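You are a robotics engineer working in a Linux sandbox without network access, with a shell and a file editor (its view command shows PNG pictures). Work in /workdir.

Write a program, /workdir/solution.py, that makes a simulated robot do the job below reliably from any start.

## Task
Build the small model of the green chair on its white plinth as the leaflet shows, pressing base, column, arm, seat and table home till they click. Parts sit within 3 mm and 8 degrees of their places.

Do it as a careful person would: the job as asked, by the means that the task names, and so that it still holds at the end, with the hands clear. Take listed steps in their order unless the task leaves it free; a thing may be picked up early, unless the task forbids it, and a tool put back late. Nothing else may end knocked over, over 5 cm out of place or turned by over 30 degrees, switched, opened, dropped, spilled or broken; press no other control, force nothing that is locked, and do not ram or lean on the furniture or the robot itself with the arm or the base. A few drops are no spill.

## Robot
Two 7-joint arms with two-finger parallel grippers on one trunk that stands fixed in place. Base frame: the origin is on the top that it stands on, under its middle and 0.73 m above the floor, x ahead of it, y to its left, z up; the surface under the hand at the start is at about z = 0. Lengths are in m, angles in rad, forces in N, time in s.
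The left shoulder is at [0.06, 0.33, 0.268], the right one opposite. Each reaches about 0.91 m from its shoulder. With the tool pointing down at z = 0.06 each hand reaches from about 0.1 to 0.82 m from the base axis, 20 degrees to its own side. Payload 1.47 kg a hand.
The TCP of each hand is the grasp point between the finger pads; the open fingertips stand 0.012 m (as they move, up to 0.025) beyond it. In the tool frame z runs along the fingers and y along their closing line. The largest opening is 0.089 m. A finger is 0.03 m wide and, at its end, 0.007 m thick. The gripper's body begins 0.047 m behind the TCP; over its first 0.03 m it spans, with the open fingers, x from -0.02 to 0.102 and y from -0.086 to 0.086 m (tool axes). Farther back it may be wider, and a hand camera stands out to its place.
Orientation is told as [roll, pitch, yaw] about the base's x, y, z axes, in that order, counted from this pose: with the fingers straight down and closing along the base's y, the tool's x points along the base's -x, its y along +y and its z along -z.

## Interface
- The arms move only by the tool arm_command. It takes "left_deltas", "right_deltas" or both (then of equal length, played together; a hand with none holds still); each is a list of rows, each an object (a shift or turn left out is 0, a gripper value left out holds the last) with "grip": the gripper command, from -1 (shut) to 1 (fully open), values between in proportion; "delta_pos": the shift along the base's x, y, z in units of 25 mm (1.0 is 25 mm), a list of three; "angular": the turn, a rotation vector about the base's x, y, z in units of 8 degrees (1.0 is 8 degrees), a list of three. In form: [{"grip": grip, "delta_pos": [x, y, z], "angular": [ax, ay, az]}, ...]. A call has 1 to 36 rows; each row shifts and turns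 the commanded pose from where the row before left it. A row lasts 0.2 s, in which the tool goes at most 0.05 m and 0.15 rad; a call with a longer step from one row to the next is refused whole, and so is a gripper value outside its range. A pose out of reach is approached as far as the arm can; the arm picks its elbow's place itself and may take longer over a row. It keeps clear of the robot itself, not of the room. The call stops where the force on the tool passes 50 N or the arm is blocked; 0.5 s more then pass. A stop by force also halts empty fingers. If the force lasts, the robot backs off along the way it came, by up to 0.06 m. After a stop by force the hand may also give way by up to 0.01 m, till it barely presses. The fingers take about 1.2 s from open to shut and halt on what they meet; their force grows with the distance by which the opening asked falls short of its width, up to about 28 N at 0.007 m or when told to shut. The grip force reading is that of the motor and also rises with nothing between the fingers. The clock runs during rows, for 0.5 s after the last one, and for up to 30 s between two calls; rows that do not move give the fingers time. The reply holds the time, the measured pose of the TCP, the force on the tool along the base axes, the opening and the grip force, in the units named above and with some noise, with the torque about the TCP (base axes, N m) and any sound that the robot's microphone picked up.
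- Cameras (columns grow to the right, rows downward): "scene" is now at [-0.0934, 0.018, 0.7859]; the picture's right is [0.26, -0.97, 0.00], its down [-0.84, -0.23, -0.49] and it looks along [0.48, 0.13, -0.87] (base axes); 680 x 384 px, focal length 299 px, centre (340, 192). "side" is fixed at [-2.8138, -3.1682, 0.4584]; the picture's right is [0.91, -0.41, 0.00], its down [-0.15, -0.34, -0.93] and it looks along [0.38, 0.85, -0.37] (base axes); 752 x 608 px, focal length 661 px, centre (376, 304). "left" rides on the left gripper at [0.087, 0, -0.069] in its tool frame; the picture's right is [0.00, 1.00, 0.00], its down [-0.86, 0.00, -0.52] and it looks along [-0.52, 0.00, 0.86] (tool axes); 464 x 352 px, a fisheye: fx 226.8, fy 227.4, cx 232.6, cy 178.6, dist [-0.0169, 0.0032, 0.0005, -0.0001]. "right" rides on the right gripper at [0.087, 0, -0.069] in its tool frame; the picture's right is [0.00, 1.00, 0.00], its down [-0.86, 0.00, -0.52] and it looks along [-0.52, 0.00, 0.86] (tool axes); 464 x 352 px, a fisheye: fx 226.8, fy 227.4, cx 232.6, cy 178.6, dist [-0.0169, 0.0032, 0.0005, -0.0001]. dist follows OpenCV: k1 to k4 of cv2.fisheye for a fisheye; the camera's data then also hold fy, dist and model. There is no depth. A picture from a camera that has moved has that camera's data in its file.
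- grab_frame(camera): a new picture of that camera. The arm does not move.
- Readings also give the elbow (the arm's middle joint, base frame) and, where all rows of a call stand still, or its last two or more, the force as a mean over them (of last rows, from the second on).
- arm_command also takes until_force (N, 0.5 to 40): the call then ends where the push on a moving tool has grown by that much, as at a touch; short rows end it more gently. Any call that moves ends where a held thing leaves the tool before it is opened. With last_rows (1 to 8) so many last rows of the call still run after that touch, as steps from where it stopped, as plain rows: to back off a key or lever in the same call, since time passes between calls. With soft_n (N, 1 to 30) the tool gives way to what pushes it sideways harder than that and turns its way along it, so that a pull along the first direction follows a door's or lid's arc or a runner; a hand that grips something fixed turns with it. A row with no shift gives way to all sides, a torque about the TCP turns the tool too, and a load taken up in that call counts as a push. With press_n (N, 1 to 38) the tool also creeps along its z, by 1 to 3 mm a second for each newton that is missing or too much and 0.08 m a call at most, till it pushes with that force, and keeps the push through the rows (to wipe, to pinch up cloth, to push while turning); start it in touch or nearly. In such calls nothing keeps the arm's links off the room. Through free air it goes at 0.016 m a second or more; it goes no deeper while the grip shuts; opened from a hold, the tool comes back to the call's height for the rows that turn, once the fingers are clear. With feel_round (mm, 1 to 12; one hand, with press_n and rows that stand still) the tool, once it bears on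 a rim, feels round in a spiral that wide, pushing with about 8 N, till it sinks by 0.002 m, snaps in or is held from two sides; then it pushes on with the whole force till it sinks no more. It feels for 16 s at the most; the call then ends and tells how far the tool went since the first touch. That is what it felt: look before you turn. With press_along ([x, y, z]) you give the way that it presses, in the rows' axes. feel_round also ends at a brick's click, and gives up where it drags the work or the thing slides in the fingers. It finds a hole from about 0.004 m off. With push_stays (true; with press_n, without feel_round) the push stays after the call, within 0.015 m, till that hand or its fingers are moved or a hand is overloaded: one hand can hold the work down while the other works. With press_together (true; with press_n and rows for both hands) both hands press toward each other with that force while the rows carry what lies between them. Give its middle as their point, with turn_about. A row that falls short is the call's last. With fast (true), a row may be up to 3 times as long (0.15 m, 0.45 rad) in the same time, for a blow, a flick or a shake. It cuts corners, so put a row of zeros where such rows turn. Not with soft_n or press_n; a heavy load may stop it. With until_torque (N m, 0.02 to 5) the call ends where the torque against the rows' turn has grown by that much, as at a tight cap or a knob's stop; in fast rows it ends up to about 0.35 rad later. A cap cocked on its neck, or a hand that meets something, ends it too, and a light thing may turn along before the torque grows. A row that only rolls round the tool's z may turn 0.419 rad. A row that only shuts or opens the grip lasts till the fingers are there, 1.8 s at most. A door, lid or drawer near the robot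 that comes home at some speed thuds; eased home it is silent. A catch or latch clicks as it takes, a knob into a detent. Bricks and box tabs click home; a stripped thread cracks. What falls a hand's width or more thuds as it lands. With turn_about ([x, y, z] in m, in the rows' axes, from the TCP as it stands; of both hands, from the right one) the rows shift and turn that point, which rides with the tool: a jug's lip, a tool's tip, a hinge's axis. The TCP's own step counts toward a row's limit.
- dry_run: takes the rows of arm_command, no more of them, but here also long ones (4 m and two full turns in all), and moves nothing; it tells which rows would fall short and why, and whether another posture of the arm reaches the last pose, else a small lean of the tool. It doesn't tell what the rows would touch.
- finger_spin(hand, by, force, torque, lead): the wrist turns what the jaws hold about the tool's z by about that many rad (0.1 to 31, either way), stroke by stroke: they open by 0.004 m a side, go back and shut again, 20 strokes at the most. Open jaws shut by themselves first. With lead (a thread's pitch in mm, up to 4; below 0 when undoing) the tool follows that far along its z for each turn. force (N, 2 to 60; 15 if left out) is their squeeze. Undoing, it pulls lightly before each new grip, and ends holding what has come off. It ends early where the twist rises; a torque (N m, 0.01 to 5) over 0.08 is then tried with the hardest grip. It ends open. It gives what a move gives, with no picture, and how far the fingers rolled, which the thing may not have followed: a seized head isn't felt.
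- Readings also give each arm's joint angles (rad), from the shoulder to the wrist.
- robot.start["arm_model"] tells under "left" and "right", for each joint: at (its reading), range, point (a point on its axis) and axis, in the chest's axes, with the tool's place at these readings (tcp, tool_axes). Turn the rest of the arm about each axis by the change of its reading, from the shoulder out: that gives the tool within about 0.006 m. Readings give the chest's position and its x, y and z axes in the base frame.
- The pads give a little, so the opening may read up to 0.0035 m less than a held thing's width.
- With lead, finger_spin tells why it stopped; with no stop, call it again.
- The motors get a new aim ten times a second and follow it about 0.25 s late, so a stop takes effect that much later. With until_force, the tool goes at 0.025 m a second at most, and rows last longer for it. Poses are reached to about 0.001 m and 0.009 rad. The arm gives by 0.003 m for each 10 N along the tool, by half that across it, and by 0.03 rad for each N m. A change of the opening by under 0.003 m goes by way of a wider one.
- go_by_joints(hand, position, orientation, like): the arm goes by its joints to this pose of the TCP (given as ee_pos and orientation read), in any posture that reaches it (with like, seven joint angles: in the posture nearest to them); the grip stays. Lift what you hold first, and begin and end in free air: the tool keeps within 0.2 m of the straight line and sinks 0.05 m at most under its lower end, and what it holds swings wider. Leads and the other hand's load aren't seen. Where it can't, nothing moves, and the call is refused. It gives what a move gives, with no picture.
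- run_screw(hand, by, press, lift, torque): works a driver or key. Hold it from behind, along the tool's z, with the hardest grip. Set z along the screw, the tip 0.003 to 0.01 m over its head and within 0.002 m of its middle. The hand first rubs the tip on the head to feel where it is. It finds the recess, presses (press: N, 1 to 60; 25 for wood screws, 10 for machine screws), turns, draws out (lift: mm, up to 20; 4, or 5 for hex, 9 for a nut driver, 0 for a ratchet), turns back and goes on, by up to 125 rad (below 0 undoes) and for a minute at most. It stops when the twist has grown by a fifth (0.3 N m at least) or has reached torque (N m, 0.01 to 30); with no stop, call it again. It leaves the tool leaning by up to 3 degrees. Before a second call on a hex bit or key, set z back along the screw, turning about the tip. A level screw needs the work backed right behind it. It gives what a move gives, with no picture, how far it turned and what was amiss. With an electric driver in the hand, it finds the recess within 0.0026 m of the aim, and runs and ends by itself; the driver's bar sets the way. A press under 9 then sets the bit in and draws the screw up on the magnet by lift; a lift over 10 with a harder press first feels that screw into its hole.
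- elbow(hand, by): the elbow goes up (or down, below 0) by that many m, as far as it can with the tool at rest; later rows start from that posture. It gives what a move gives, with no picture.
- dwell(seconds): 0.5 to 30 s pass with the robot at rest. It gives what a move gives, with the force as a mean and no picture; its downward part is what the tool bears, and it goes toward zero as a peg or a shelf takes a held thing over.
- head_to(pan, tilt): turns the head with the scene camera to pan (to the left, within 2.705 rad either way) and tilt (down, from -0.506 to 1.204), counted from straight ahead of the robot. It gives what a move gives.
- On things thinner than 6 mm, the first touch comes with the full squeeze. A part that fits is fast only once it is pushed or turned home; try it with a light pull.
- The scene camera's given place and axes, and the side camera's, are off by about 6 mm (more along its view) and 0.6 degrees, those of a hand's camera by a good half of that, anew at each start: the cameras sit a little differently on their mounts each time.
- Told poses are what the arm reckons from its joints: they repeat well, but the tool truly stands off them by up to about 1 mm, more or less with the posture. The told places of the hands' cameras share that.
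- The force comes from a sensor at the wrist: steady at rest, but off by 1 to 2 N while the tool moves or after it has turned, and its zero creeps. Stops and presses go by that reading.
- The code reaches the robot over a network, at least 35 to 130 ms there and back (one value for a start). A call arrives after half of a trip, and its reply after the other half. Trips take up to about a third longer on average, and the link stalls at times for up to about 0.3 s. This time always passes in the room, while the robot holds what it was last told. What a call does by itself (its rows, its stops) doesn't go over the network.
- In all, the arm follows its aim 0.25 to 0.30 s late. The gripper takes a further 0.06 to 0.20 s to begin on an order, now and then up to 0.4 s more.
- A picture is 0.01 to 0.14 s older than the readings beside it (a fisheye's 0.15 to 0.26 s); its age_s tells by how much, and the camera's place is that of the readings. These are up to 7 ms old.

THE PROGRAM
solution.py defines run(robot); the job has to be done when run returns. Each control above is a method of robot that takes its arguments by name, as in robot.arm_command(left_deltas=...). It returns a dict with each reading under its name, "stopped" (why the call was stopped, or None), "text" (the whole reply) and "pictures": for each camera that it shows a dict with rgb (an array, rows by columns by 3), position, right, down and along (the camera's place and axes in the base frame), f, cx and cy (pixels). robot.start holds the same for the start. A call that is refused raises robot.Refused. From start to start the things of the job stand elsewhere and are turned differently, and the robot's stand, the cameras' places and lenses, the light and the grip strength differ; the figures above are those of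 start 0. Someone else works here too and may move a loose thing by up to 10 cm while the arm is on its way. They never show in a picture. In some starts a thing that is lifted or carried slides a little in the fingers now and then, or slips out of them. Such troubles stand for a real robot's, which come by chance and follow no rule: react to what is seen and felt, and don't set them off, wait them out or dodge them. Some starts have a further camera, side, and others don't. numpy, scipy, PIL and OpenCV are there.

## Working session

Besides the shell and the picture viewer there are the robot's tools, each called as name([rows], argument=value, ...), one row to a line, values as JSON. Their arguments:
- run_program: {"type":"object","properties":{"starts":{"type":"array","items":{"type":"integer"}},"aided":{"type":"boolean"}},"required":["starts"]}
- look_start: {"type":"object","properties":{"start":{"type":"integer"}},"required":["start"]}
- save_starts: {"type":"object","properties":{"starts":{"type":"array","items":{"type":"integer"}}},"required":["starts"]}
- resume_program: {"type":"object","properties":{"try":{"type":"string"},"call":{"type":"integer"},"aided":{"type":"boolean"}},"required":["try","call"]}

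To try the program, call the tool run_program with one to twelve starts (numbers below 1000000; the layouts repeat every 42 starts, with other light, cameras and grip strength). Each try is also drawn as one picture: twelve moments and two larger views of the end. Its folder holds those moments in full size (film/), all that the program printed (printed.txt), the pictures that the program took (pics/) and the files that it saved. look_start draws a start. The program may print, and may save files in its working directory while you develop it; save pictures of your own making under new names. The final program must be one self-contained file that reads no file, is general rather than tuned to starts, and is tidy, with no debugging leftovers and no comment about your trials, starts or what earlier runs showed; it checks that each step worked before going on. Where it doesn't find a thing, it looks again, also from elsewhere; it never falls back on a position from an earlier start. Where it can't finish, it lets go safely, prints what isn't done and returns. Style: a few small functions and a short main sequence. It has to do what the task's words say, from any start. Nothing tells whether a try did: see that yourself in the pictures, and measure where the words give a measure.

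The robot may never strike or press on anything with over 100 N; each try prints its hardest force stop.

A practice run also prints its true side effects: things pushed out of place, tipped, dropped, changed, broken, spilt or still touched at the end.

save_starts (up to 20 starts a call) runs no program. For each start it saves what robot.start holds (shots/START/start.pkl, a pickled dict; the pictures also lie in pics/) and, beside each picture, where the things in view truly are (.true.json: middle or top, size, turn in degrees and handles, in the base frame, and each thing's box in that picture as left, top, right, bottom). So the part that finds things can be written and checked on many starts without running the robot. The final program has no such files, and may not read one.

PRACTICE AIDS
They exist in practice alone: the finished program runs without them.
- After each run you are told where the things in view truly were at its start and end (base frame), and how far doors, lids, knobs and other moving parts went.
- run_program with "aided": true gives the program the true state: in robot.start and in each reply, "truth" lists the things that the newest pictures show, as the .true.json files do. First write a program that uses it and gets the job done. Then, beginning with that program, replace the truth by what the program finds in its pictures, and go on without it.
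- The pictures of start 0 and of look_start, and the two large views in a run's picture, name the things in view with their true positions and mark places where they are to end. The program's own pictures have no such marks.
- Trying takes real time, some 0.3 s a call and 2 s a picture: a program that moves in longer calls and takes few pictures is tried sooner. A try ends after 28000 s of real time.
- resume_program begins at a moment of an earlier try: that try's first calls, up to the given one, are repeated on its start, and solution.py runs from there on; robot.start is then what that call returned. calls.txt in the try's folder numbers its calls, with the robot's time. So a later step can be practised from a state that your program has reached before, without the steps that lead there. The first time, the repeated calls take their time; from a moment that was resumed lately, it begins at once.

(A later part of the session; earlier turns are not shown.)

```bash
cd /workdir && cat src/d_arm.py src/e_parts.py
```

```text
# ---------------------------------------------------------------- arm kinematics

# Spheres (x, y, z, radius in mm from the shoulder) round each link of the left arm at zero joint angles.
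LINK_SPHERES = [
    [(0, 0, -280, 64), (0, 0, -210, 50), (0, 0, -160, 50), (0, 0, -110, 50), (0, 0, -55, 52), (0, 0, 0, 62)],
    [(0, -50, 0, 52), (0, -85, 0, 52), (0, -90, 55, 48), (0, -80, 110, 52), (0, -40, 115, 52), (0, 0, 125, 58),
     (0, 0, 175, 48)],
    [(0, 0, 220, 50), (20, 0, 260, 52), (52, 0, 293, 54), (52, 40, 293, 46)],
    [(52, 82, 293, 48), (15, 85, 335, 44), (-22, 80, 375, 48), (-25, 40, 380, 46), (-25, 0, 385, 52),
     (-25, 0, 440, 45)],
    [(-25, 0, 490, 44), (-25, 0, 535, 44), (-25, 30, 585, 40), (-25, 42, 635, 44)],
    [(-25, -10, 635, 43), (-25, -50, 635, 45), (-65, -35, 635, 45), (-101, 0, 630, 52), (-101, 0, 680, 43),
     (-101, 0, 720, 43)]]
MAST = np.array([(-0.01, 0, z, 0.06 if z < 0.13 else 0.04) for z in np.arange(0, 0.75, 0.04)] + [(-0.06, 0, 0.78, 0.11)])
LEVERS = np.array([0.5, 0.5, 0.4, 0.5, 0.3, 0.3, 0.12])
ARM_GAP, TRAVEL_GAP = 0.018, 0.015


class Arm:
    """Kinematics of one 7-joint arm: spherical shoulder, offset elbow and offset wrist."""

    def __init__(self, model, chest):
        self.axes = unit(np.array(model["axis"]))
        self.points = np.array(model["point"]) + chest
        self.tool = shift(model["tcp"] + chest)
        self.tool[:3, :3] = np.array(model["tool_axes"]).T
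        self.limits = np.array(model["range"])
        links = self.links(-np.array(model["at"]))
        self.points = np.array([apply(link, p[None])[0] for link, p in zip(links, self.points)])
        self.axes = np.round([link[:3, :3] @ axis for link, axis in zip(links, self.axes)])
        self.tool = links[6] @ self.tool
        self.tool[:3, :3] = np.round(self.tool[:3, :3])
        self.link = np.repeat(range(6), [len(spheres) for spheres in LINK_SPHERES])
        self.body = np.concatenate(LINK_SPHERES) * MM * [1, np.sign(self.points[0, 1]), 1, 1]
        self.body[:, :3] += self.points[0]

    def links(self, joints):
        """Displacement of each link from the zero posture, shape (..., 7, 4, 4)."""
        joints = np.asarray(joints)
        links = np.zeros(joints.shape + (4, 4))
        turns = Rotation.from_rotvec((joints[..., None] * self.axes).reshape(-1, 3)).as_matrix()
        links[..., :3, :3] = turns.reshape(joints.shape + (3, 3))
        links[..., :3, 3] = self.points - (links[..., :3, :3] @ self.points[..., None])[..., 0]
        links[..., 3, 3] = 1
        for k in range(1, 7):
            links[..., k, :, :] = links[..., k - 1, :, :] @ links[..., k, :, :]
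        return links

    def pose(self, joints):
        return self.links(joints)[..., 6, :, :] @ self.tool

    def spheres(self, joints):
        centres = apply(self.links(joints)[..., self.link, :, :], self.body[:, None, :3])[..., 0, :]
        return np.concatenate([centres, self.body[:, 3:] + 0 * centres[..., :1]], -1)

    def postures(self, pose, margin=0.12):
        """Elbow-up postures that reach a pose, one for each sampled angle of the last joint."""
        shoulder, elbow, wrist, flange = self.points[[0, 3, 5, 6]]
        upper, lower = elbow - shoulder, wrist - elbow
        sign = self.axes.sum(1)
        q7 = np.linspace(*self.limits[6], 701)
        last = pose @ inv(self.tool)
        r6 = last[:3, :3] @ Rotation.from_rotvec(-q7[:, None] * self.axes[6]).as_matrix()
        reach = apply(last, flange[None]) + r6 @ (wrist - flange) - shoulder
        bend = (dot(reach, reach) - upper @ upper - lower @ lower) / (2 * norm(upper) * norm(lower))
        q4 = np.arccos(np.clip(bend, -1, 1)) + np.arctan2(upper[0], upper[2]) - np.arctan2(lower[0], lower[2])
        r4 = Rotation.from_rotvec(q4[:, None] * Y).as_matrix()
        line, aim = unit(upper + r4 @ lower), unit(reach)
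        across, axis6 = np.cross(line, Y), r6[:, :, 1]
        side = axis6 - aim * dot(aim, axis6)[:, None]
        cos = -dot(r4[:, :, 2], line) * dot(aim, axis6) / (dot(r4[:, :, 2], across) * norm(side) + 1e-12)
        up = np.cross(aim, unit(side))
        swivel = cos[:, None] * unit(side) + (np.sqrt(np.clip(1 - cos ** 2, 0, 1)) * np.sign(up[:, 2]))[:, None] * up
        swivel = unit(swivel)
        r3 = np.stack([aim, np.cross(swivel, aim), swivel], 2) @ np.stack([line, 0 * line + Y, across], 1)
        rest = np.swapaxes(r3 @ r4, 1, 2) @ r6
        q5, q6 = np.arctan2(-rest[:, 0, 1], rest[:, 1, 1]), np.arctan2(-rest[:, 2, 0], rest[:, 2, 2])
        found = []
        for s in (1, -1):
            q1, q3 = np.arctan2(s * r3[:, 1, 2], s * r3[:, 0, 2]), np.arctan2(s * r3[:, 2, 1], -s * r3[:, 2, 0])
            q2 = s * np.arccos(np.clip(r3[:, 2, 2], -1, 1))
            joints = np.column_stack([q1, q2, q3, q4, q5, q6, q7 * sign[6]]) * sign
            inside = ((joints > self.limits[:, 0] + margin) & (joints < self.limits[:, 1] - margin)).all(1)
            found.append(joints[inside & (abs(bend) < 1) & (abs(cos) < 1) & (abs(q3) < 1.9) & (joints[:, 5] > 0.15)])
        found = np.concatenate(found)
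        return found[np.unique(np.cumsum(norm(np.diff(found, axis=0, prepend=0))) // 0.12, True)[1]]


# ---------------------------------------------------------------- keeping clear

def within(columns, corners):
    """Those points, given as columns, that are in or near the box round some corners."""
    low, high = np.float32([corners.min(0) - TRAVEL_GAP, corners.max(0) + TRAVEL_GAP])[..., None]
    return columns.compress(((columns > low) & (columns < high)).all(0), 1)


class Surroundings:
    """What one arm has to keep clear of: walls (planes), things (points) and robot parts (spheres)."""

    def __init__(self, arm, walls, points, spheres):
        self.arm, self.walls, self.spheres = arm, walls, spheres
        self.points, self.tree = points.T.astype(np.float32, order="C"), cKDTree(thinned(points, 7 * MM), compact_nodes=False)

    def wall_gap(self, points):
        return (points @ self.walls[:, :3].T + self.walls[:, 3]).min(-1)

    def sphere_gap(self, points):
        return (cdist(points.reshape(-1, 3), self.spheres[:, :3]) - self.spheres[:, 3]).min(1).reshape(points.shape[:-1])

    def arm_gap(self, joints):
        """Least clearance of the moving links in each posture."""
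        spheres = self.arm.spheres(joints)
        centres, radii = spheres[..., self.arm.link > 0, :3], spheres[..., self.arm.link > 0, 3]
        gap = np.minimum(self.wall_gap(centres), self.tree.query(centres, distance_upper_bound=0.1)[0])
        gap = (np.minimum(np.minimum(gap, centres[..., 2]), self.sphere_gap(centres) - 0.015) - radii).min(-1)
        wrist, base = spheres[..., self.arm.link > 4, None, :], spheres[..., None, self.arm.link < 2, :]
        own = norm(wrist[..., :3] - base[..., :3]) - wrist[..., 3] - base[..., 3]
        return np.minimum(gap, own.min((-1, -2)) - 0.005)

    def thing_gaps(self, pose, opening):
        """How far the points of things near the gripper are from it."""
        shape, local = gripper(opening), inv(pose).astype(np.float32)
        near = local[:3, :3] @ within(self.points, apply(pose, shape.corners)) + local[:3, 3:]
        gaps = [(planes[:, :3] @ within(near, hull.points) + planes[:, 3:]).max(0)
                for hull, planes in zip(shape.hulls, shape.faces)]
        return np.concatenate(gaps)

    def hand_gap(self, pose, opening, joints=None):
        """Least clearance of the gripper; the robot itself counts as nearer than it is."""
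        corners, spheres = apply(pose, gripper(opening).corners), self.spheres
        if joints is not None:
            spheres = np.r_[spheres, self.arm.spheres(joints)[self.arm.link < 5]]
        gap = min(self.wall_gap(corners).min(), corners[:, 2].min(),
                  (gripper(opening).tree.query(apply(inv(pose), spheres[:, :3]), distance_upper_bound=0.17)[0] - spheres[:, 3]).min() - 0.036)
        return self.thing_gaps(pose, opening).min(initial=gap) if gap > 0 else gap

    def load_gap(self, points):
        gap = np.minimum(self.tree.query(points, distance_upper_bound=0.04)[0], points[:, 2])
        return min(gap.min(), self.wall_gap(points).min(), self.sphere_gap(points).min())

    def strain(self, joints, gaps):
        """How awkward postures are: the elbow to the side, joints near their limits, links near something."""
        low, high = self.arm.limits.T + [[0.4, 0.4, 0.4, 0.4, 0.4, 2.4, 0.4], [-0.4, -0.4, -0.4, -1.5, -0.4, -0.4, -0.4]]
        return (2 * self.arm.links(joints)[..., 2, 2, 1] ** 2 + 0.1 * joints[..., 2] ** 2 + 0.1 * joints[..., 4] ** 2
                + 600 * np.maximum(0.06 - gaps, 0) ** 2 + 3 * norm(joints - np.clip(joints, low, high)) ** 2)

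    def postures(self, pose, opening, near=None, roomy=False):
        """Clear postures for a pose, the most comfortable first; if `roomy`, only those with room to spare."""
        if self.hand_gap(pose, opening) > roomy * TRAVEL_GAP and len(joints := self.arm.postures(pose)):
            gaps = self.arm_gap(joints)
            strain = self.strain(joints, gaps)
            order = np.argsort(strain + (0 if near is None else 0.05 * norm(joints - near) ** 2))
            usable = (gaps > ARM_GAP + roomy * TRAVEL_GAP) & (strain * roomy < 1.2)
            yield from (q for q in joints[order[usable[order]]][:24:3] if self.hand_gap(pose, opening, q) > roomy * 0.005)

    def like(self, pose, opening, joints):
        """The clear posture for a pose that is much like a given one, if there is one."""
        found = sorted(self.arm.postures(pose, 0.05), key=lambda q: norm(q - joints))[:4]
        yield from itertools.islice((q for q in found if norm(q - joints) < 0.8 and self.arm_gap(q) > 0.7 * ARM_GAP
                                     and self.hand_gap(pose, opening, q) > 0), 1)

    def slack(self, joints, opening, load):
        """Clearances of arm, hand and load, each as a share of what travelling needs."""
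        pose = self.arm.pose(joints)
        gaps = [self.arm_gap(joints) / ARM_GAP, self.hand_gap(pose, opening, joints) / TRAVEL_GAP,
                self.load_gap(apply(pose, load)) / TRAVEL_GAP if len(load) else 1]
        return np.minimum(gaps, 1)

    def routes(self, start, goal, opening, load):
        """Lists of postures that lead from start to goal through free air, the simplest first."""
        needed = {tuple(q): self.slack(q, opening, load) - 0.1 for q in (start, goal)}

        @functools.cache
        def free(a, b):
            need = np.minimum(needed.get(a, 0.9), needed.get(b, 0.9))
            steps = np.linspace(a, b, int(norm(np.subtract(a, b) * LEVERS) / 0.012) + 3)
            return ((self.arm_gap(steps) / ARM_GAP >= np.ravel(need)[0]).all() and
                    all((self.slack(q, opening, load) >= need).all() for q in RANDOM.permutation(steps)))

        for attempt in range(120):
            route = [start] + self.detour(start, goal, opening, attempt) + [goal]
            if all(free(tuple(a), tuple(b)) for a, b in zip(route, route[1:])):
                yield route[1:]

    def detour(self, start, goal, opening, attempt):
        """Postures in between: none at first, then raised ends, then ever more varied ones."""
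        if attempt == 0:
            return []
        if attempt > 8 and attempt % 2:
            return [np.clip(start + (goal - start) * RANDOM.uniform(0, 1, 7) + RANDOM.normal(0, 0.25, 7),
                            *(self.arm.limits + [0.15, -0.15]).T)]
        poses, vias = self.arm.pose(np.array([start, goal])), []
        top = poses[:, 2, 3].max() + (0.04 * (attempt - 1) if attempt < 6 else RANDOM.uniform(0, 0.2))
        for joints, pose in zip((start, goal), poses):
            step = Z * (top - pose[2, 3]) + (attempt >= 6) * RANDOM.normal(0, 0.05, 3) * (X + Y)
            if norm(step) > 0.01:
                vias += itertools.islice(self.postures(shift(step) @ pose, opening, joints), 1)
        return vias


# ---------------------------------------------------------------- the kit (mm, each part as it stands when built in)

CUPS = [(80 * np.cos(k * 72 * DEG), 80 * np.sin(k * 72 * DEG)) for k in range(5)]
SWING = np.array([-0.8, 0.6, 0])
BOARD = 12
HOLDER = (-103.9, -4.9)
# Rows across the seat's shell, front edge first: x, z, half width, and how far its sides bend away in x and z.
SEAT_ROWS = np.array([
    (-69.6, 9.4, 47.7, 1.2, 2.2), (-64.4, 13.2, 55.5, 0.5, 1.5), (-56.2, 15.4, 60.1, -0.2, 1.8),
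    (-29.5, 14, 59.9, -3.6, 5.1), (6.1, 11.2, 59.2, -6.3, 8.3), (34.8, 12.1, 57.9, -9, 9.9),
    (50.2, 17.5, 56.4, -12.3, 9.3), (60.3, 31.4, 52.6, -14.9, 8.5), (63.5, 50.3, 53.8, -14.3, 6.4),
    (69.1, 77.1, 55.3, -10.6, 3.2), (74.3, 106.3, 53.5, -6, 0.3), (76.8, 114.2, 51.7, -5.5, 0.1),
    (80, 119.3, 46, -4.9, -0.3)])


def seat_point(row, side):
    x, z, width, dx, dz = (np.interp(row, range(len(SEAT_ROWS)), column) for column in SEAT_ROWS.T)
    return np.array([x + side ** 2 * dx, side * width, z + side ** 2 * dz])


def seat_normal(row, side):
    return unit(np.cross(seat_point(row + 0.5, side) - seat_point(row - 0.5, side),
                         seat_point(row, side + 0.1) - seat_point(row, side - 0.1)))


def seat_shape():
    patches = [[seat_point(r, s) + seat_normal(r, s) * skin
                for r in (row, row + 1) for s in (side, side + 1 / 3) for skin in (-1.3, 1.3)]
               for row in range(len(SEAT_ROWS) - 1) for side in np.arange(-3, 3) / 3]
    return Shape(patches, [box((-7.5, 7.5), (-7.5, 7.5), (0, 8)), box((-28, 32), (-24, 24), (7, 9))], 4)


def star_shape():
    leg = np.r_[box([9], (-3.5, 3.5), (19, 33.4)), box([80], (-3.5, 3.5), (2, 8.6))]
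    legs = [apply(turn(Z * k * 72 * DEG), leg) for k in range(5)]
    return Shape([post(11.4, 13, 44), post(7, 0, 13)] + legs + [post(5.7, 0, 10.3, cup) for cup in CUPS])


def arm_shape():
    path = [SWING * out + Z * up for out, up in [(8, 4.2), (90, 4.2), (97.1, 7.1), (100, 14.2), (100, 68)]]
    return Shape([box((-8, 8), (-8, 8), (0, 8)), post(5.8, 67.5, 81, SWING * 100)]
                 + [rod(a, b, 3.3) for a, b in zip(path, path[1:])], [post(3, 81, 89, SWING * 100)])


def table_shape():
    plate = np.concatenate([post(5, 8.5, 15, (x, y)) for x in (-85.5, 5) for y in (-117, 10)])
    return Shape([plate, post(13, -1, 15, HOLDER), box((-6.5, 6.5), (-6.5, 6.5), (0, 10))])


def plinth_shape():
    fittings = [post(12, 16, 20.5, cup) for cup in CUPS] + [post(3, 16, 40), box((-106, -94), (-35, 35), (16, 23.5))]
    return Shape([box((-112, 100), (-109, 109), (15.5, 16))], [box((-112, 100), (-109, 109), (0, 15.5))] + fittings, 4)


def holder_shapes():
    board = Shape([box((-142, 142), (-100, 100), (0, 12))],
                  [box((38, 100), (-32, 9), (12, 25)), box((-47, -27), (60, 80), (12, 26)), post(4, 12, 28, (-42, -72))], 4)
    rails = [box((-28, 49), (y - 4, y + 4), (12, 28)) for y in (-15, -100)]
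    slots = [box((x - 7, x + 7), (47, 117), (12, 20)) for x in (-46, 2)]
    return [board, Shape([box((-62, 62), (-127, 127), (0, 12))], rails + slots, 4),
            Shape([box((-22, 22), (-110, 110), (0, 12))], [], 4)]


class Thing:
    """Something on the bench, with the tone that tells it from the rest. Its pose is None till it is found."""

    def __init__(self, name, shape, tone, pose=None):
        self.name, self.shape, self.tone, self.pose = name, shape, tone, pose

    def points(self):
        return apply(self.pose, self.shape.points)

    def distance(self, points):
        return self.shape.distance(apply(inv(self.pose), points))

    def middle(self, pose=None):
        return apply(self.pose if pose is None else pose, self.shape.middle[None])[0]


class Part(Thing):
    """A loose part of the model.

    `rests` are the sides that it may be set down on, `folds` is in how many ways it fits when turned about its
    axis, and `looks` is in how many it looks the same. `depth` (mm) is how far it slides into its place.
    """

    def __init__(self, name, shape, tone, grasps, rests=(-Z,), folds=1, looks=None, depth=9, clicks=False):
        super().__init__(name, shape, tone)
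        self.rests, self.folds, self.looks, self.depth, self.clicks = rests, folds, looks or folds, depth * MM, clicks
        self.grasps = [grasp for grasp in grasps
                       if gripper(grasp.width + SPARE).distance(apply(inv(grasp.pose), shape.points)).min() > 0]
        self.parent, self.target, self.sure, self.built, self.failures = None, None, 0, False, 0

    def guesses(self, count):
        """Upright or on any face of its hull, turned any way."""
        hull = ConvexHull(self.shape.corners)
        sides = np.diff(hull.points[hull.simplices], axis=1)
        areas = norm(np.cross(sides[:, 0], sides[:, 1]))
        down = hull.equations[RANDOM.choice(len(areas), count, p=areas / areas.sum()), :3]
        tilts = unit(np.cross(down + 1e-6 * X, -Z)) * np.arccos(-down[:, 2:]) * (RANDOM.random((count, 1)) < 0.6)
        return Rotation.from_rotvec(RANDOM.uniform(-np.pi, np.pi, (count, 1)) * Z) * Rotation.from_rotvec(tilts)

    def resting(self, down):
        """The pose, about the origin, in which it comes to rest when it is set on one of its sides."""
        centre, faces = self.shape.points.mean(0), ConvexHull(self.shape.corners).equations
        for _ in range(9):
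            down = faces[np.argmin(faces[:, :3] @ down / (faces[:, :3] @ centre + faces[:, 3])), :3]
        pose = turn(unit(np.cross(down + 1e-6 * X, -Z)) * np.arccos(-down[2])) @ shift(-centre)
        return shift(-Z * apply(pose, self.shape.corners)[:, 2].min()) @ pose


# A `firm` grasp bears the press into place; a `propped` one is lowered till the pads' edges rest on the part.
Grasp = collections.namedtuple("Grasp", "pose width cost firm propped")


def pinches(point, along, closing, width, leans, depths, sides=(0,), cost=0.0, firm=True, propped=False):
    """Grasps (mm, degrees) whose pads meet a point at some depth from their tips and some way to their side."""
    for lean, flip, depth, side in itertools.product(leans, (0, np.pi), depths, sides):
        pose = tool_pose(np.multiply(point, MM), along, closing) @ turn(Y * lean * DEG)
        pose = pose @ shift(-side * MM, 0, depth * MM - fingertip(width * MM)) @ turn(Z * flip)
        yield Grasp(pose, width * MM, cost + 0.04 * abs(side) + 0.1 * abs(depth - depths[0]), firm, propped)


def fan(most, step=15):
    return range(-most, most + 1, step)


def card(name, tone, thickness, length, height, folds):
    grasps = [*pinches((0, 0, height - 7), -Z, X, thickness, fan(45), (8,)),
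              *pinches((0, 0, height - 5), -Z, Y, length, fan(90), (0.5, 2), (-9, 0, 9), cost=1)]
    shape = Shape([box((-thickness / 2, thickness / 2), (-length / 2, length / 2), (0, height))])
    return Part(name, shape, tone, grasps, (X, -X), folds)


def castor():
    hood = lathe([(4.5, 1.2)] + [(8 * np.cos(angle * DEG), 9 + 8 * np.sin(angle * DEG)) for angle in range(-30, 90, 20)])
    grasps = pinches((0, 0, 9), -Z, Y, 16.7, range(0, 160, 10), (2.5, 0.5), (-8, 0, 8))
    return Part("castor", Shape([hood], [post(2.2, 0, 21.7)], 1.5), "dark", grasps, (-Z, X), ROUND, depth=6)


def star_base():
    grasps = [grasp for k in range(3) for grasp in pinches((0, 0, 40), -Z, turn(Z * k * 12 * DEG)[:3, 1], 22.7, fan(15), (5,))]
    grasps += pinches((55, 0, 12), -Z, Y, 7, fan(180), (6,), cost=1.5)
    return Part("star base", star_shape(), "dark", grasps, folds=5, clicks=True)


def column():
    shape = Shape([post(6, 0, 46)], [post(4, 46, 60), post(7, 60, 63), box((-3.5, 3.5), (-3.5, 3.5), (63, 79))])
    grasps = pinches((0, 0, 73), -Z, Y, 7.2, range(0, 100, 10), (6, 3), (-9, 0, 9))
    return Part("column", shape, "dark", grasps, (X,), folds=4, looks=ROUND, depth=27, clicks=True)


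def swing_arm():
    grasps = [*pinches(SWING * 30 + Z * 4.2, -Z, np.cross(Z, SWING), 6.8, fan(20, 10), (3,), (-8, 0, 8)),
              *pinches(SWING * 32 + Z * 4.2, np.cross(Z, SWING), Z, 6.8, fan(180), (5,), cost=0.5),
              *pinches(SWING * 100 + Z * 48, -Z, SWING, 6.8, fan(135), (4,), (-9, 0, 9), cost=0.5, firm=False)]
    return Part("swing arm", arm_shape(), "dark", grasps, depth=18, clicks=True)


def seat():
    back = turn(Y * 17.7 * DEG)[:3]
    grasps = [*pinches((74.2, 0, 108), -back[:, 2], back[:, 0], 5, fan(45), (16,)),
              *pinches(seat_point(2, 0), X, Z, 5, fan(45), (8,), cost=1)]
    for row, side in itertools.product((3, 9), (-0.8, 0.8)):
        inward = seat_point(row, 0.8 * side) - seat_point(row, 1.2 * side)
        grasps += pinches(seat_point(row, side), inward, seat_normal(row, side), 4, fan(45), (8,), cost=1.5, firm=False)
    return Part("seat", seat_shape(), "green", grasps, clicks=True)


def table():
    grasps = list(pinches((-90, HOLDER[1], 16.5), -Z - X, Y, 26.3, [0], [22], [-16.5], propped=True))
    for angle in fan(30):
        grasps += pinches((*HOLDER, 8), -Z, turn(Z * angle * DEG)[:3, 1], 26.3, fan(180), (6,), (-6, 6), firm=False)
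    return Part("table", table_shape(), "dark", grasps, clicks=True)


def bottle():
    shape = Shape([lathe([(8.1, 0), (9.1, 1.5), (9.1, 26.7), (4.1, 36.8)])], [post(3.8, 36.8, 45)])
    return Part("bottle", shape, "blue", pinches((0, 0, 22), -Z, Y, 18.4, range(0, 130, 10), (6, 3), (-8, 0, 8)), (-Z, X), ROUND, depth=14)


def kit():
    return [seat(), table(), star_base(), card("sign", "red", 3.6, 60, 30, 2), card("tablet", "grey", 4, 53, 35, 1),
            bottle(), swing_arm(), column(), *[castor() for _ in CUPS]]


def fixtures():
    leaflet = Shape([[(x, y, 2 * x) for x in (0, 25) for y in (-210, 210)] + [(25, 0, 0)]],
                    [[(x, y, z) for x, z in [(0, 0), (135, 266), (195, 0)] for y in (-210, 210)]], 10)
    return [Thing("leaflet", leaflet, "white"),
            *[Thing(name, shape, "oak") for name, shape in zip(("parts board", "table rest", "strip"), holder_shapes())]]


# The sockets and slots that the holders have for parts: the holder, and the place on it.
SOCKETS = {"column": ("parts board", (-37, 70, 12)), "sign": ("table rest", (-46, 82, 12)),
           "tablet": ("table rest", (2, 82, 12))}
# The leaflet's steps: the part, what it goes on, and the place on that.
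STEPS = [("sign", "plinth", (-100, 0, 16)), *[("castor", "plinth", (*cup, 16)) for cup in CUPS],
         ("star base", "plinth", (0, 0, 32)), ("column", "star base", (0, 0, 17.3)),
         ("swing arm", "column", (0, 0, 62)), ("seat", "swing arm", (0, 0, 8.7)), ("table", "swing arm", (-80, 60, 80.5)),
         ("tablet", "table", (-81.8, -66.5, 10.5)), ("bottle", "table", (*HOLDER, 1.5))]
```

```bash
cd /workdir && cat src/f_find.py src/g_robot.py
```

```text
# ---------------------------------------------------------------- finding things in pictures

CELL = 4 * MM


def lattice(low, high, cell):
    return np.stack(np.meshgrid(*[np.arange(a, b + cell / 2, cell) for a, b in zip(low, high)], indexing="ij"), -1)


def cover(view, things):
    """Mask of the pixels that show these things."""
    mask = np.zeros(view.grey.shape, np.uint8)
    for thing in things:
        for hull in thing.shape.hulls:
            corners = apply(thing.pose, hull.points)
            corners = corners if len(corners) > 8 else np.linspace(corners, corners[:, None], 5).reshape(-1, 3)
            if (apply(inv(view.pose), corners)[:, 2] > 0).all():
                cv2.fillConvexPoly(mask, cv2.convexHull(view.project(corners).round().astype(np.int32)), 1)
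    return cv2.dilate(mask, np.ones((3, 3)))


def bench_mask(view, walls):
    """Mask of the pixels that look down between the walls."""
    rays = view.pixel_rays()
    ends = view.eye + rays * view.eye[2] / np.maximum(-rays[..., 2:], 0.01)
    return cv2.resize(((ends @ walls[:, :3].T + walls[:, 3]).min(-1) > 0).astype(np.float32), view.grey.shape[::-1])


def seen(views, images, masks, points):
    """For each point, the mean of the images over the views that show it, the near ones counting most."""
    total = np.zeros(points.shape[:-1] + (3,))
    for view, image, mask in zip(views, images, masks):
        weight = 1 / dot(points - view.eye, points - view.eye)[..., None]
        total[..., :2] += weight * sample(np.dstack([image * mask, mask]).astype(np.float32), view.project(points))
        total[..., 2:] += weight
    return total[..., 0] / np.maximum(total[..., 1], 0.35 * total[..., 2])


def find_walls(views):
    """Planes along the far and the left edge of the bench's wooden top."""
    cells = lattice((0.1, -0.7, 0), (1.1, 1.2, 0), 5 * MM)[:, :, 0]
    wood = seen(views, [tones(view.rgb)["wood"] for view in views], [view.clear for view in views], cells) > 0.5
    patches = ndimage.label(ndimage.binary_opening(wood, np.ones((7, 7))))[0]
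    large = (patches > 0) & (np.bincount(patches.ravel())[patches] > 600)
    far, left = cells[large.sum(1) > 15, 0, 0].max(), cells[0, large.sum(0) > 25, 1].max()
    return np.array([[-1, 0, 0, far - 0.005], [0, -1, 0, left - 0.005]])


def find_clutter(views, low, high, known):
    """Tall things that are no part of the kit: no view shows the bench or a known thing through them."""
    points = lattice((*low[:2], 0.06), (*high[:2], 0.3), 8 * MM)
    images = [(1 - tones(view.rgb)["wood"]) * (1 - cover(view, known)) for view in views]
    solid = np.ones(points.shape[:3], bool)
    for level in range(points.shape[2]):
        below = solid[..., level].copy()
        solid[below, level:] = seen(views, images, [view.clear for view in views], points[below, level])[:, None] > 0.85
    patches, count = ndimage.label(solid[..., 0], np.ones((3, 3)))
    for patch in range(1, count + 1):
        cloud = points[solid & (patches == patch)[..., None]]
        if cloud[:, 2].max() > 0.1:
            corners = (np.r_[cloud, cloud * (X + Y)][:, None] / MM + box((-9, 9), (-9, 9), [9])).reshape(-1, 3)
            yield Thing("clutter", Shape([corners[ConvexHull(corners).vertices]], spacing=8), None, np.eye(4))


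def find_fixture(thing, views, low, high, others):
    """The pose of something that lies flat on the bench, facing the robot: its tone inside, another round it."""
    cells, reach = lattice((*low[:2], 0.0119), (*high[:2], 0.0119), 2 * MM)[:, :, 0], 0.24
    votes = [np.where(cover(view, others), -1, 2 * match[thing.tone] - match["wood"] - match["white"])
             for view in views for match in [tones(view.rgb)]]
    votes, best = seen(views, votes, [view.clear for view in views], cells), []
    offsets = lattice((-reach, -reach, 0.0119), (reach, reach, 0.0119), 2 * MM)[:, :, 0]
    gap = Shape([np.concatenate(thing.shape.hulls[0].points / MM * [[X + Y + Z], [X + Y]])]).distance(offsets)
    inside, ring = (gap < 0) * (1 + 5 * (gap > -0.015)), (gap < 0.018) & (thing.shape.distance(offsets) > 0.003)
    for yaw in range(-20, 21):
        kernel = ndimage.rotate(inside / inside.sum() - ring / ring.sum(), yaw, reshape=False, order=1)
        scores = cv2.filter2D(votes, -1, kernel, borderType=cv2.BORDER_REPLICATE)
        best.append((scores.max(), scores.argmax(), yaw))
    score, cell, yaw = max(best)
    return shift(cells.reshape(-1, 3)[cell] * (X + Y)) @ turn(Z * yaw * DEG), score


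@functools.cache
def probes(shape, count=60):
    """Points on a shape, and points just beside it."""
    faces = np.concatenate([surface_points(hull, shape.spacing) for hull in shape.hulls[:shape.coloured]])
    eyes = shape.middle + unit(RANDOM.normal(size=(12, 3)))
    beside = np.concatenate([point + out * 7 * MM for point, out in (shape.outline(eye, MM) for eye in eyes)])
    return np.r_[RANDOM.choice(thinned(faces, shape.spacing), count), RANDOM.choice(beside, count)]


def apart(shape, pose, other):
    """How far two poses of a shape differ, turns that map it onto itself not counting."""
    return shape.distance(apply(inv(pose) @ other, shape.corners)).max()


def blobs(volume, radius):
    """The cells round which most of a volume's weight lies within about a radius."""
    weight = [ndimage.gaussian_filter(np.maximum(volume, 0), share * radius / CELL, truncate=2.5, mode="nearest")
              for share in (0.4, 1)]
    weight = weight[0] - 0.8 * weight[1]
    peaks = np.argwhere((weight == ndimage.maximum_filter(weight, 5)) & (weight > 0.15 * weight.max()))
    return peaks[np.argsort(-weight[tuple(peaks.T)])[:6]]


def likely_poses(part, volume, cell, place):
    """Climb from many random poses round a cell to a few, with scores, in which a part fills the blob there."""
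    size, local = part.shape.radius, probes(part.shape)
    pivot, first = local[:len(local) // 2].mean(0), np.maximum(cell - int(2 * size / CELL) - 4, 0)
    volume = volume[tuple(map(slice, first, cell + int(2 * size / CELL) + 5))]
    count = int(80 + 3000 * size)
    turns, places = part.guesses(count).as_matrix(), RANDOM.normal(0, 0.1 * size, (count, 3))
    for blur in (0.15, 0.06, 0):
        blurred = ndimage.gaussian_filter(volume, blur * size / CELL)
        for _ in range(8):
            tries = max(3, count // len(places))
            steps = RANDOM.normal(0, MM + 0.6 * blur * size, (len(places), tries, 6)) * (np.arange(tries) > 0)[:, None]
            swings = Rotation.from_rotvec(steps[..., 3:].reshape(-1, 3) / (size + 0.01)).as_matrix()
            turns, places = swings.reshape(-1, tries, 3, 3) @ turns[:, None], places[:, None] + steps[..., :3]
            cells = (turns @ (local - pivot).T + places[..., None]) / CELL + (cell - first)[:, None]
            on, beside = np.split(ndimage.map_coordinates(blurred, np.moveaxis(cells, 2, 0), order=1, mode="nearest"), 2, -1)
            scores = on.mean(-1) - np.maximum(beside, 0).mean(-1) * (1 - 6 * blur)
            keep = np.argsort(-scores.max(1))[:max(16, int(0.85 * len(places)))]
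            turns, places, scores = (values[keep, scores.argmax(1)[keep]] for values in (turns, places, scores))
    found = []
    for score, attitude, offset in zip(scores, turns, places):
        pose = shift(place + offset) @ turn(rotvec(attitude)) @ shift(-pivot)
        if len(found) < 4 and all(apart(part.shape, pose, other) > 0.12 * size + MM for _, other in found):
            found.append((score, pose))
    return found


def credit(thing, pose, views, others):
    """How believable a pose is: its outline is seen, and the thing neither hovers nor sinks into the bench."""
    points = apply(pose, thing.shape.corners)
    gap = min([points[:, 2].min()] + [max(other.distance(points).min(), 0) for other in others])
    return agreement(thing, pose, views, others) - 0.3 * ramp(abs(gap), 2 * MM, 8 * MM)


def marked(part, poses, points, views, image):
    """For each pose, the mean of an image (a function of the view) at those points (mm) of a part that it shows."""
    scores = np.zeros(len(poses))
    for view in views:
        values = sample(image(view), view.project(apply(poses, points * MM)))
        for k, eye in enumerate(apply(inv(poses), view.eye[None])[:, 0]):
            scores[k] += np.mean(values[k] * (part.shape.depth(eye, unit(points * MM - eye)) > norm(points * MM - eye) - 3 * MM))
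    return scores / len(views)


def right_way_round(part, pose, views):
    """Tell poses of one outline apart, by a castor's bright stem, the sign's lettering or the tablet's dark screen."""
    def specks(view):
        size = int(8 * MM / PIXEL / norm(view.eye - pose[:3, 3])) | 1
        return cv2.morphologyEx(view.rgb[..., 2], cv2.MORPH_TOPHAT, np.ones((size + 2, size + 2))).clip(0, 0.6)

    if part.name == "castor":
        attitudes = [np.eye(4)] + [turn(Z * k * 10 * DEG) @ turn(Y * tilt * DEG) for k in range(36) for tilt in (90, 129)]
        poses = shift(apply(pose, 9 * MM * Z[None])) @ attitudes @ shift(-9 * MM * Z)
        scores = marked(part, poses, box([0], [0], (19, 20.5, 21.5)), views, specks)
    elif part.name in ("sign", "tablet"):
        poses = pose @ shift(part.shape.middle) @ [turn(axis * np.pi) for axis in (0 * X, X, Y, Z)] @ shift(-part.shape.middle)
        marks = ((-1.8, 1.8), specks) if part.name == "sign" else ([2], lambda view: (0.7 - view.rgb[..., 2]).clip(-0.3, 0.3))
        scores = marked(part, poses, box(marks[0], range(-18, 19, 3), [19]), views, marks[1]) + poses[:, 2, 2].round()
    else:
        lying = part.looks == ROUND and pose[2, 2] < 0.9
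        return tool_pose(pose[:3, 3], pose[:3, 2], np.cross(Z, pose[:3, 2])) if lying else pose
    log("  marks", scores[0], scores[1:].max(), np.arccos(poses[1 + scores[1:].argmax(), 2, 2]) / DEG)
    return poses[np.argmax(scores + 0.04 * poses[:, 2, 2])]


def grounded(part, pose, views, others):
    """Refit a part that seems to rest on the bench or on a board, so that it does."""
    gaps = apply(pose, part.shape.corners)[:, 2].min() - np.array([0, BOARD * MM])
    gap = min(gaps, key=abs)
    return fit(part, shift(-Z * gap) @ pose, views, others, (4, 2), LEVEL) if abs(gap) < 3 * MM and part.shape.radius < 0.05 else pose


class Search:
    """Looks for parts within a box, from what a set of views shows there besides the known things."""

    def __init__(self, views, low, high, known, walls):
        self.views, self.points, self.known = views, lattice(low, high, CELL), list(known)
        hiding = [thing for thing in known if thing.shape.middle[2] > 0.03 or isinstance(thing, Part)]
        self.masks = [view.clear * bench_mask(view, walls) * (1 - cover(view, hiding)) for view in views]
        self.taken, self.volumes = self.points[..., 2] < -MM, {}
        for thing in known:
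            self.exclude(thing, -MM)

    def exclude(self, thing, margin):
        corners = apply(thing.pose, thing.shape.corners)
        near = ((self.points > corners.min(0) - margin) & (self.points < corners.max(0) + margin)).all(-1)
        self.taken[near] |= thing.distance(self.points[near]) < margin

    def volume(self, tone):
        """How well each cell matches a tone. Only cells that look promising at a glance are worked out."""
        if tone not in self.volumes:
            images = [tones(view.rgb)[tone].astype(np.float32) for view in self.views]
            spread = [cv2.dilate(image, np.ones((9, 9))) for image in images]
            glance = seen(self.views, spread, self.masks, self.points[::3, ::3, ::3]) > 0.45
            promising = glance[np.ix_(*[np.minimum(np.arange(1, n + 1), n - 1) // 3 for n in self.taken.shape])]
            self.volumes[tone], promising = np.zeros(self.taken.shape, np.float32), promising & ~self.taken
            self.volumes[tone][promising] = seen(self.views, images, self.masks, self.points[promising]) ** 3
        return np.where(self.taken, -0.5, self.volumes[tone])

    def guesses(self, part):
        """Rows of (score, pose, doubt): in its holder's socket, where it was before, and where its tone is seen."""
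        volume = self.volume(part.tone)
        girth = int(0.9 * sum(hull.area for hull in part.shape.hulls) ** 0.5 / CELL)
        volume -= ndimage.grey_opening(np.where(self.taken, 1, volume), (girth, girth, 1), mode="nearest") * ~self.taken
        found = sorted([(*guess, FREE) for cell in blobs(volume, part.shape.radius)
                        for guess in likely_poses(part, volume, cell, self.points[tuple(cell)])], key=lambda row: -row[0])
        best, (holder, socket) = found[0][0] if found else 0, SOCKETS.get(part.name, (None, None))
        return ([(best + 0.15, thing.pose @ shift(np.multiply(socket, MM)), LEVEL) for thing in self.known if thing.name == holder]
                + [(best, part.pose, FREE)] * (part.pose is not None) + found[:8])

    def find(self, part):
        """The pose in which the views show a part, and how believable it is."""
        found = []
        for score, guess, doubt in self.guesses(part):
            middle = part.middle(guess)
            views = sorted(self.views, key=lambda view: norm(middle - view.eye) / (view.shows(middle) + 0.1))[:6]
            reach = (0.005 + 0.2 * part.shape.radius) / PIXEL / norm(middle - views[0].eye)
            pose = fit(part, guess, views, self.known, np.geomspace(max(reach, 3), 2, 6).round(), doubt)
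            found.append((score, credit(part, pose, views, self.known), pose, views))
        log(part.name, *[x for f in sorted(found, key=lambda f: -f[0] - f[1])[:2] for x in f[:3]])
        _, sure, pose, views = max(found, key=lambda row: row[0] + row[1], default=(0, 0, None, None))
        return grounded(part, right_way_round(part, pose, views), views, self.known) if found else None, sure


# ---------------------------------------------------------------- the robot

class Rig:
    """The robot, with its newest readings and with what it knows of the room."""

    def __init__(self, robot):
        self.robot, self.reading, self.clicks = robot, robot.start, 0
        chest = np.array(robot.start["chest position"])
        self.arms = {hand: Arm(robot.start["arm_model"][hand], chest) for hand in HANDS}
        self.cameras = {hand: Camera(robot.start["pictures"][hand]) for hand in HANDS}
        self.aim = {hand: self.pose(hand) for hand in HANDS}
        self.things, self.loads, self.parked, self.walls, self.bumps = [], {}, {}, None, 0

    def call(self, control, **arguments):
        self.reading = getattr(self.robot, control)(**arguments)
        self.clicks += "snap" in str(self.reading.get("heard"))
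        for hand, (part, grasp) in list(self.loads.items()):
            part.pose = self.pose(hand) @ inv(grasp)
            if self.opening(hand) < 1.5 * MM:
                del self.loads[hand]
                part.pose, part.sure = shift(-Z * part.points()[:, 2].min()) @ part.pose, 0
                raise Failed(f"the {part.name} slipped out of the fingers")
        return self.reading["stopped"]

    def pose(self, hand):
        pose = shift(self.reading[hand + "_ee_pos"])
        pose[:3, :3] = Rotation.from_euler("xyz", self.reading[hand + "_orientation"]).as_matrix() * [-1, 1, -1]
        return pose

    def joints(self, hand):
        return np.array(self.reading[hand + "_joint angles"])

    def opening(self, hand):
        return self.reading[hand + "_grip_width"]

    def force(self, hand):
        return np.array(self.reading[hand + "_contact_force"])

    def others(self, *without):
        return [thing for thing in self.things if thing not in without and thing.pose is not None]

    def surroundings(self, hand, without=(), other_parked=False):
        """What is in a hand's way."""
        other, arm = OTHER[hand], self.arms[OTHER[hand]]
        joints = self.parked[other] if other_parked else self.joints(other)
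        points = [thing.points() for thing in self.others(*without, *self.loads.get(hand, [])[:1])]
        points.append(apply(arm.pose(joints), gripper(self.opening(other)).points))
        return Surroundings(self.arms[hand], self.walls, np.concatenate(points), np.r_[MAST, arm.spheres(joints)])

    def load_points(self, hand):
        if hand not in self.loads:
            return np.zeros((0, 3))
        thing, grasp = self.loads[hand]
        return apply(inv(grasp), thinned(thing.shape.points, 8 * MM))

    def travel(self, hand, poses, like=None):
        """Go through free air to the first of some poses to which there is a way; tells whether there was one."""
        room, opening = self.surroundings(hand), self.opening(hand)
        goals = (goal for pose in poses for goal in itertools.islice(
            room.postures(pose, opening, self.joints(hand), True) if like is None else room.like(pose, opening, like), 1))
        for goal in itertools.islice(goals, 5):
            for _ in range(3):
                route = next(room.routes(self.joints(hand), goal, opening, self.load_points(hand)), None)
                if route is None:
                    log("no route", hand, self.joints(hand), goal)
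                    break
                if all(self.swing(hand, joints) for joints in route):
                    return True
                room.spheres = room.spheres + [0, 0, 0, 0.01]
        return False

    def swing(self, hand, goal):
        """One straight stretch in joint space, halved where it bows out far. Where that is refused, rows go part of it."""
        start = self.joints(hand)
        places = self.arms[hand].pose(np.linspace(start, goal, 9))[:, :3, 3]
        bow = norm(places - np.linspace(places[0], places[-1], 9)).max()
        if bow > 0.12 or places[:, 2].min() < places[[0, -1], 2].min() - 0.03:
            return self.swing(hand, (start + goal) / 2) and self.swing(hand, goal)
        for share in np.linspace(0, 1, int(norm(goal - start) / 0.4) + 2)[1:]:
            if self.take_posture(hand, goal):
                break
            if self.slide(hand, self.arms[hand].pose(start + (goal - start) * share)):
                return False
        if self.reading["stopped"]:
            self.bumps += 1
            self.walls[:2, 3] -= 0.015
            self.take_posture(hand, start)
            raise Failed("an arm met something on its way")
        return True

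    def take_posture(self, hand, joints):
        pose = self.arms[hand].pose(joints)
        orientation = Rotation.from_matrix(pose[:3, :3] * [-1, 1, -1]).as_euler("xyz")
        try:
            self.move(hand, pose, "go_by_joints", {"hand": hand, "position": pose[:3, 3].tolist(),
                                                   "orientation": orientation.tolist(), "like": joints.tolist()})
        except self.robot.Refused:
            log("refused", hand, self.joints(hand), joints)
            return False
        return True

    def move(self, hand, pose, control, arguments):
        try:
            self.call(control, **arguments)
        finally:
            self.aim[hand] = self.pose(hand) if self.reading["stopped"] or distance(self.pose(hand), pose) > 3 * MM else pose

    def slide(self, hand, pose, step=0.015, **limits):
        """Go to a pose in a straight line; tells whether something stopped the hand."""
        way, swing = (pose - self.aim[hand])[:3, 3], rotvec(pose @ inv(self.aim[hand]))
        count = int(np.clip(np.ceil(max(norm(way) / step, norm(swing) / 0.1)), 1, 36))
        row = {"delta_pos": (way / count / 0.025).tolist(), "angular": (swing / count / (8 * DEG)).tolist()}
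        self.move(hand, pose, "arm_command", {hand + "_deltas": [row] * count, **limits})
        return self.aim[hand] is not pose

    def nudge(self, hand, way, step=0.015, **limits):
        return self.slide(hand, shift(way) @ self.aim[hand], step, **limits)

    def grip(self, hand, opening):
        self.call("arm_command", **{hand + "_deltas": [{"grip": float(np.clip(opening / WIDE * 2 - 1, -1, 1))}]})
        return self.opening(hand)

    def view(self, hand, picture):
        view, other = View(picture, self.cameras[hand]), OTHER[hand]
        own = self.arms[hand].spheres(self.joints(hand))[self.arms[hand].link < 5]
        view.mask_robot([(gripper(self.opening(h)), self.pose(h)) for h in HANDS],
                        np.r_[MAST, own, self.arms[other].spheres(self.joints(other))])
        return view

    def picture(self, hand):
        """A view from a hand at rest, which also tells where exactly the hand has come to stand."""
        self.call("dwell", seconds=0.5)
        view = self.view(hand, self.robot.grab_frame(camera=hand)["pictures"][hand])
        self.aim[hand] = shift((view.told @ inv(CAMERA) - self.pose(hand))[:3, 3] / 2) @ self.pose(hand)
        return view

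    def park(self, *hands):
        """Hold hands open and high in front of their shoulders, with their cameras looking down."""
        for hand in hands * 2:
            pose = pointing_down(self.arms[hand].points[0] + (0.36, -0.03, 0.26), np.pi, 20 * DEG)
            if abs(self.pose(hand) - pose).max() < 0.02 or self.travel(hand, [pose], self.parked.get(hand)):
                self.parked.setdefault(hand, self.joints(hand))
                if self.opening(hand) < 0.08 and hand not in self.loads:
                    self.grip(hand, WIDE)
```

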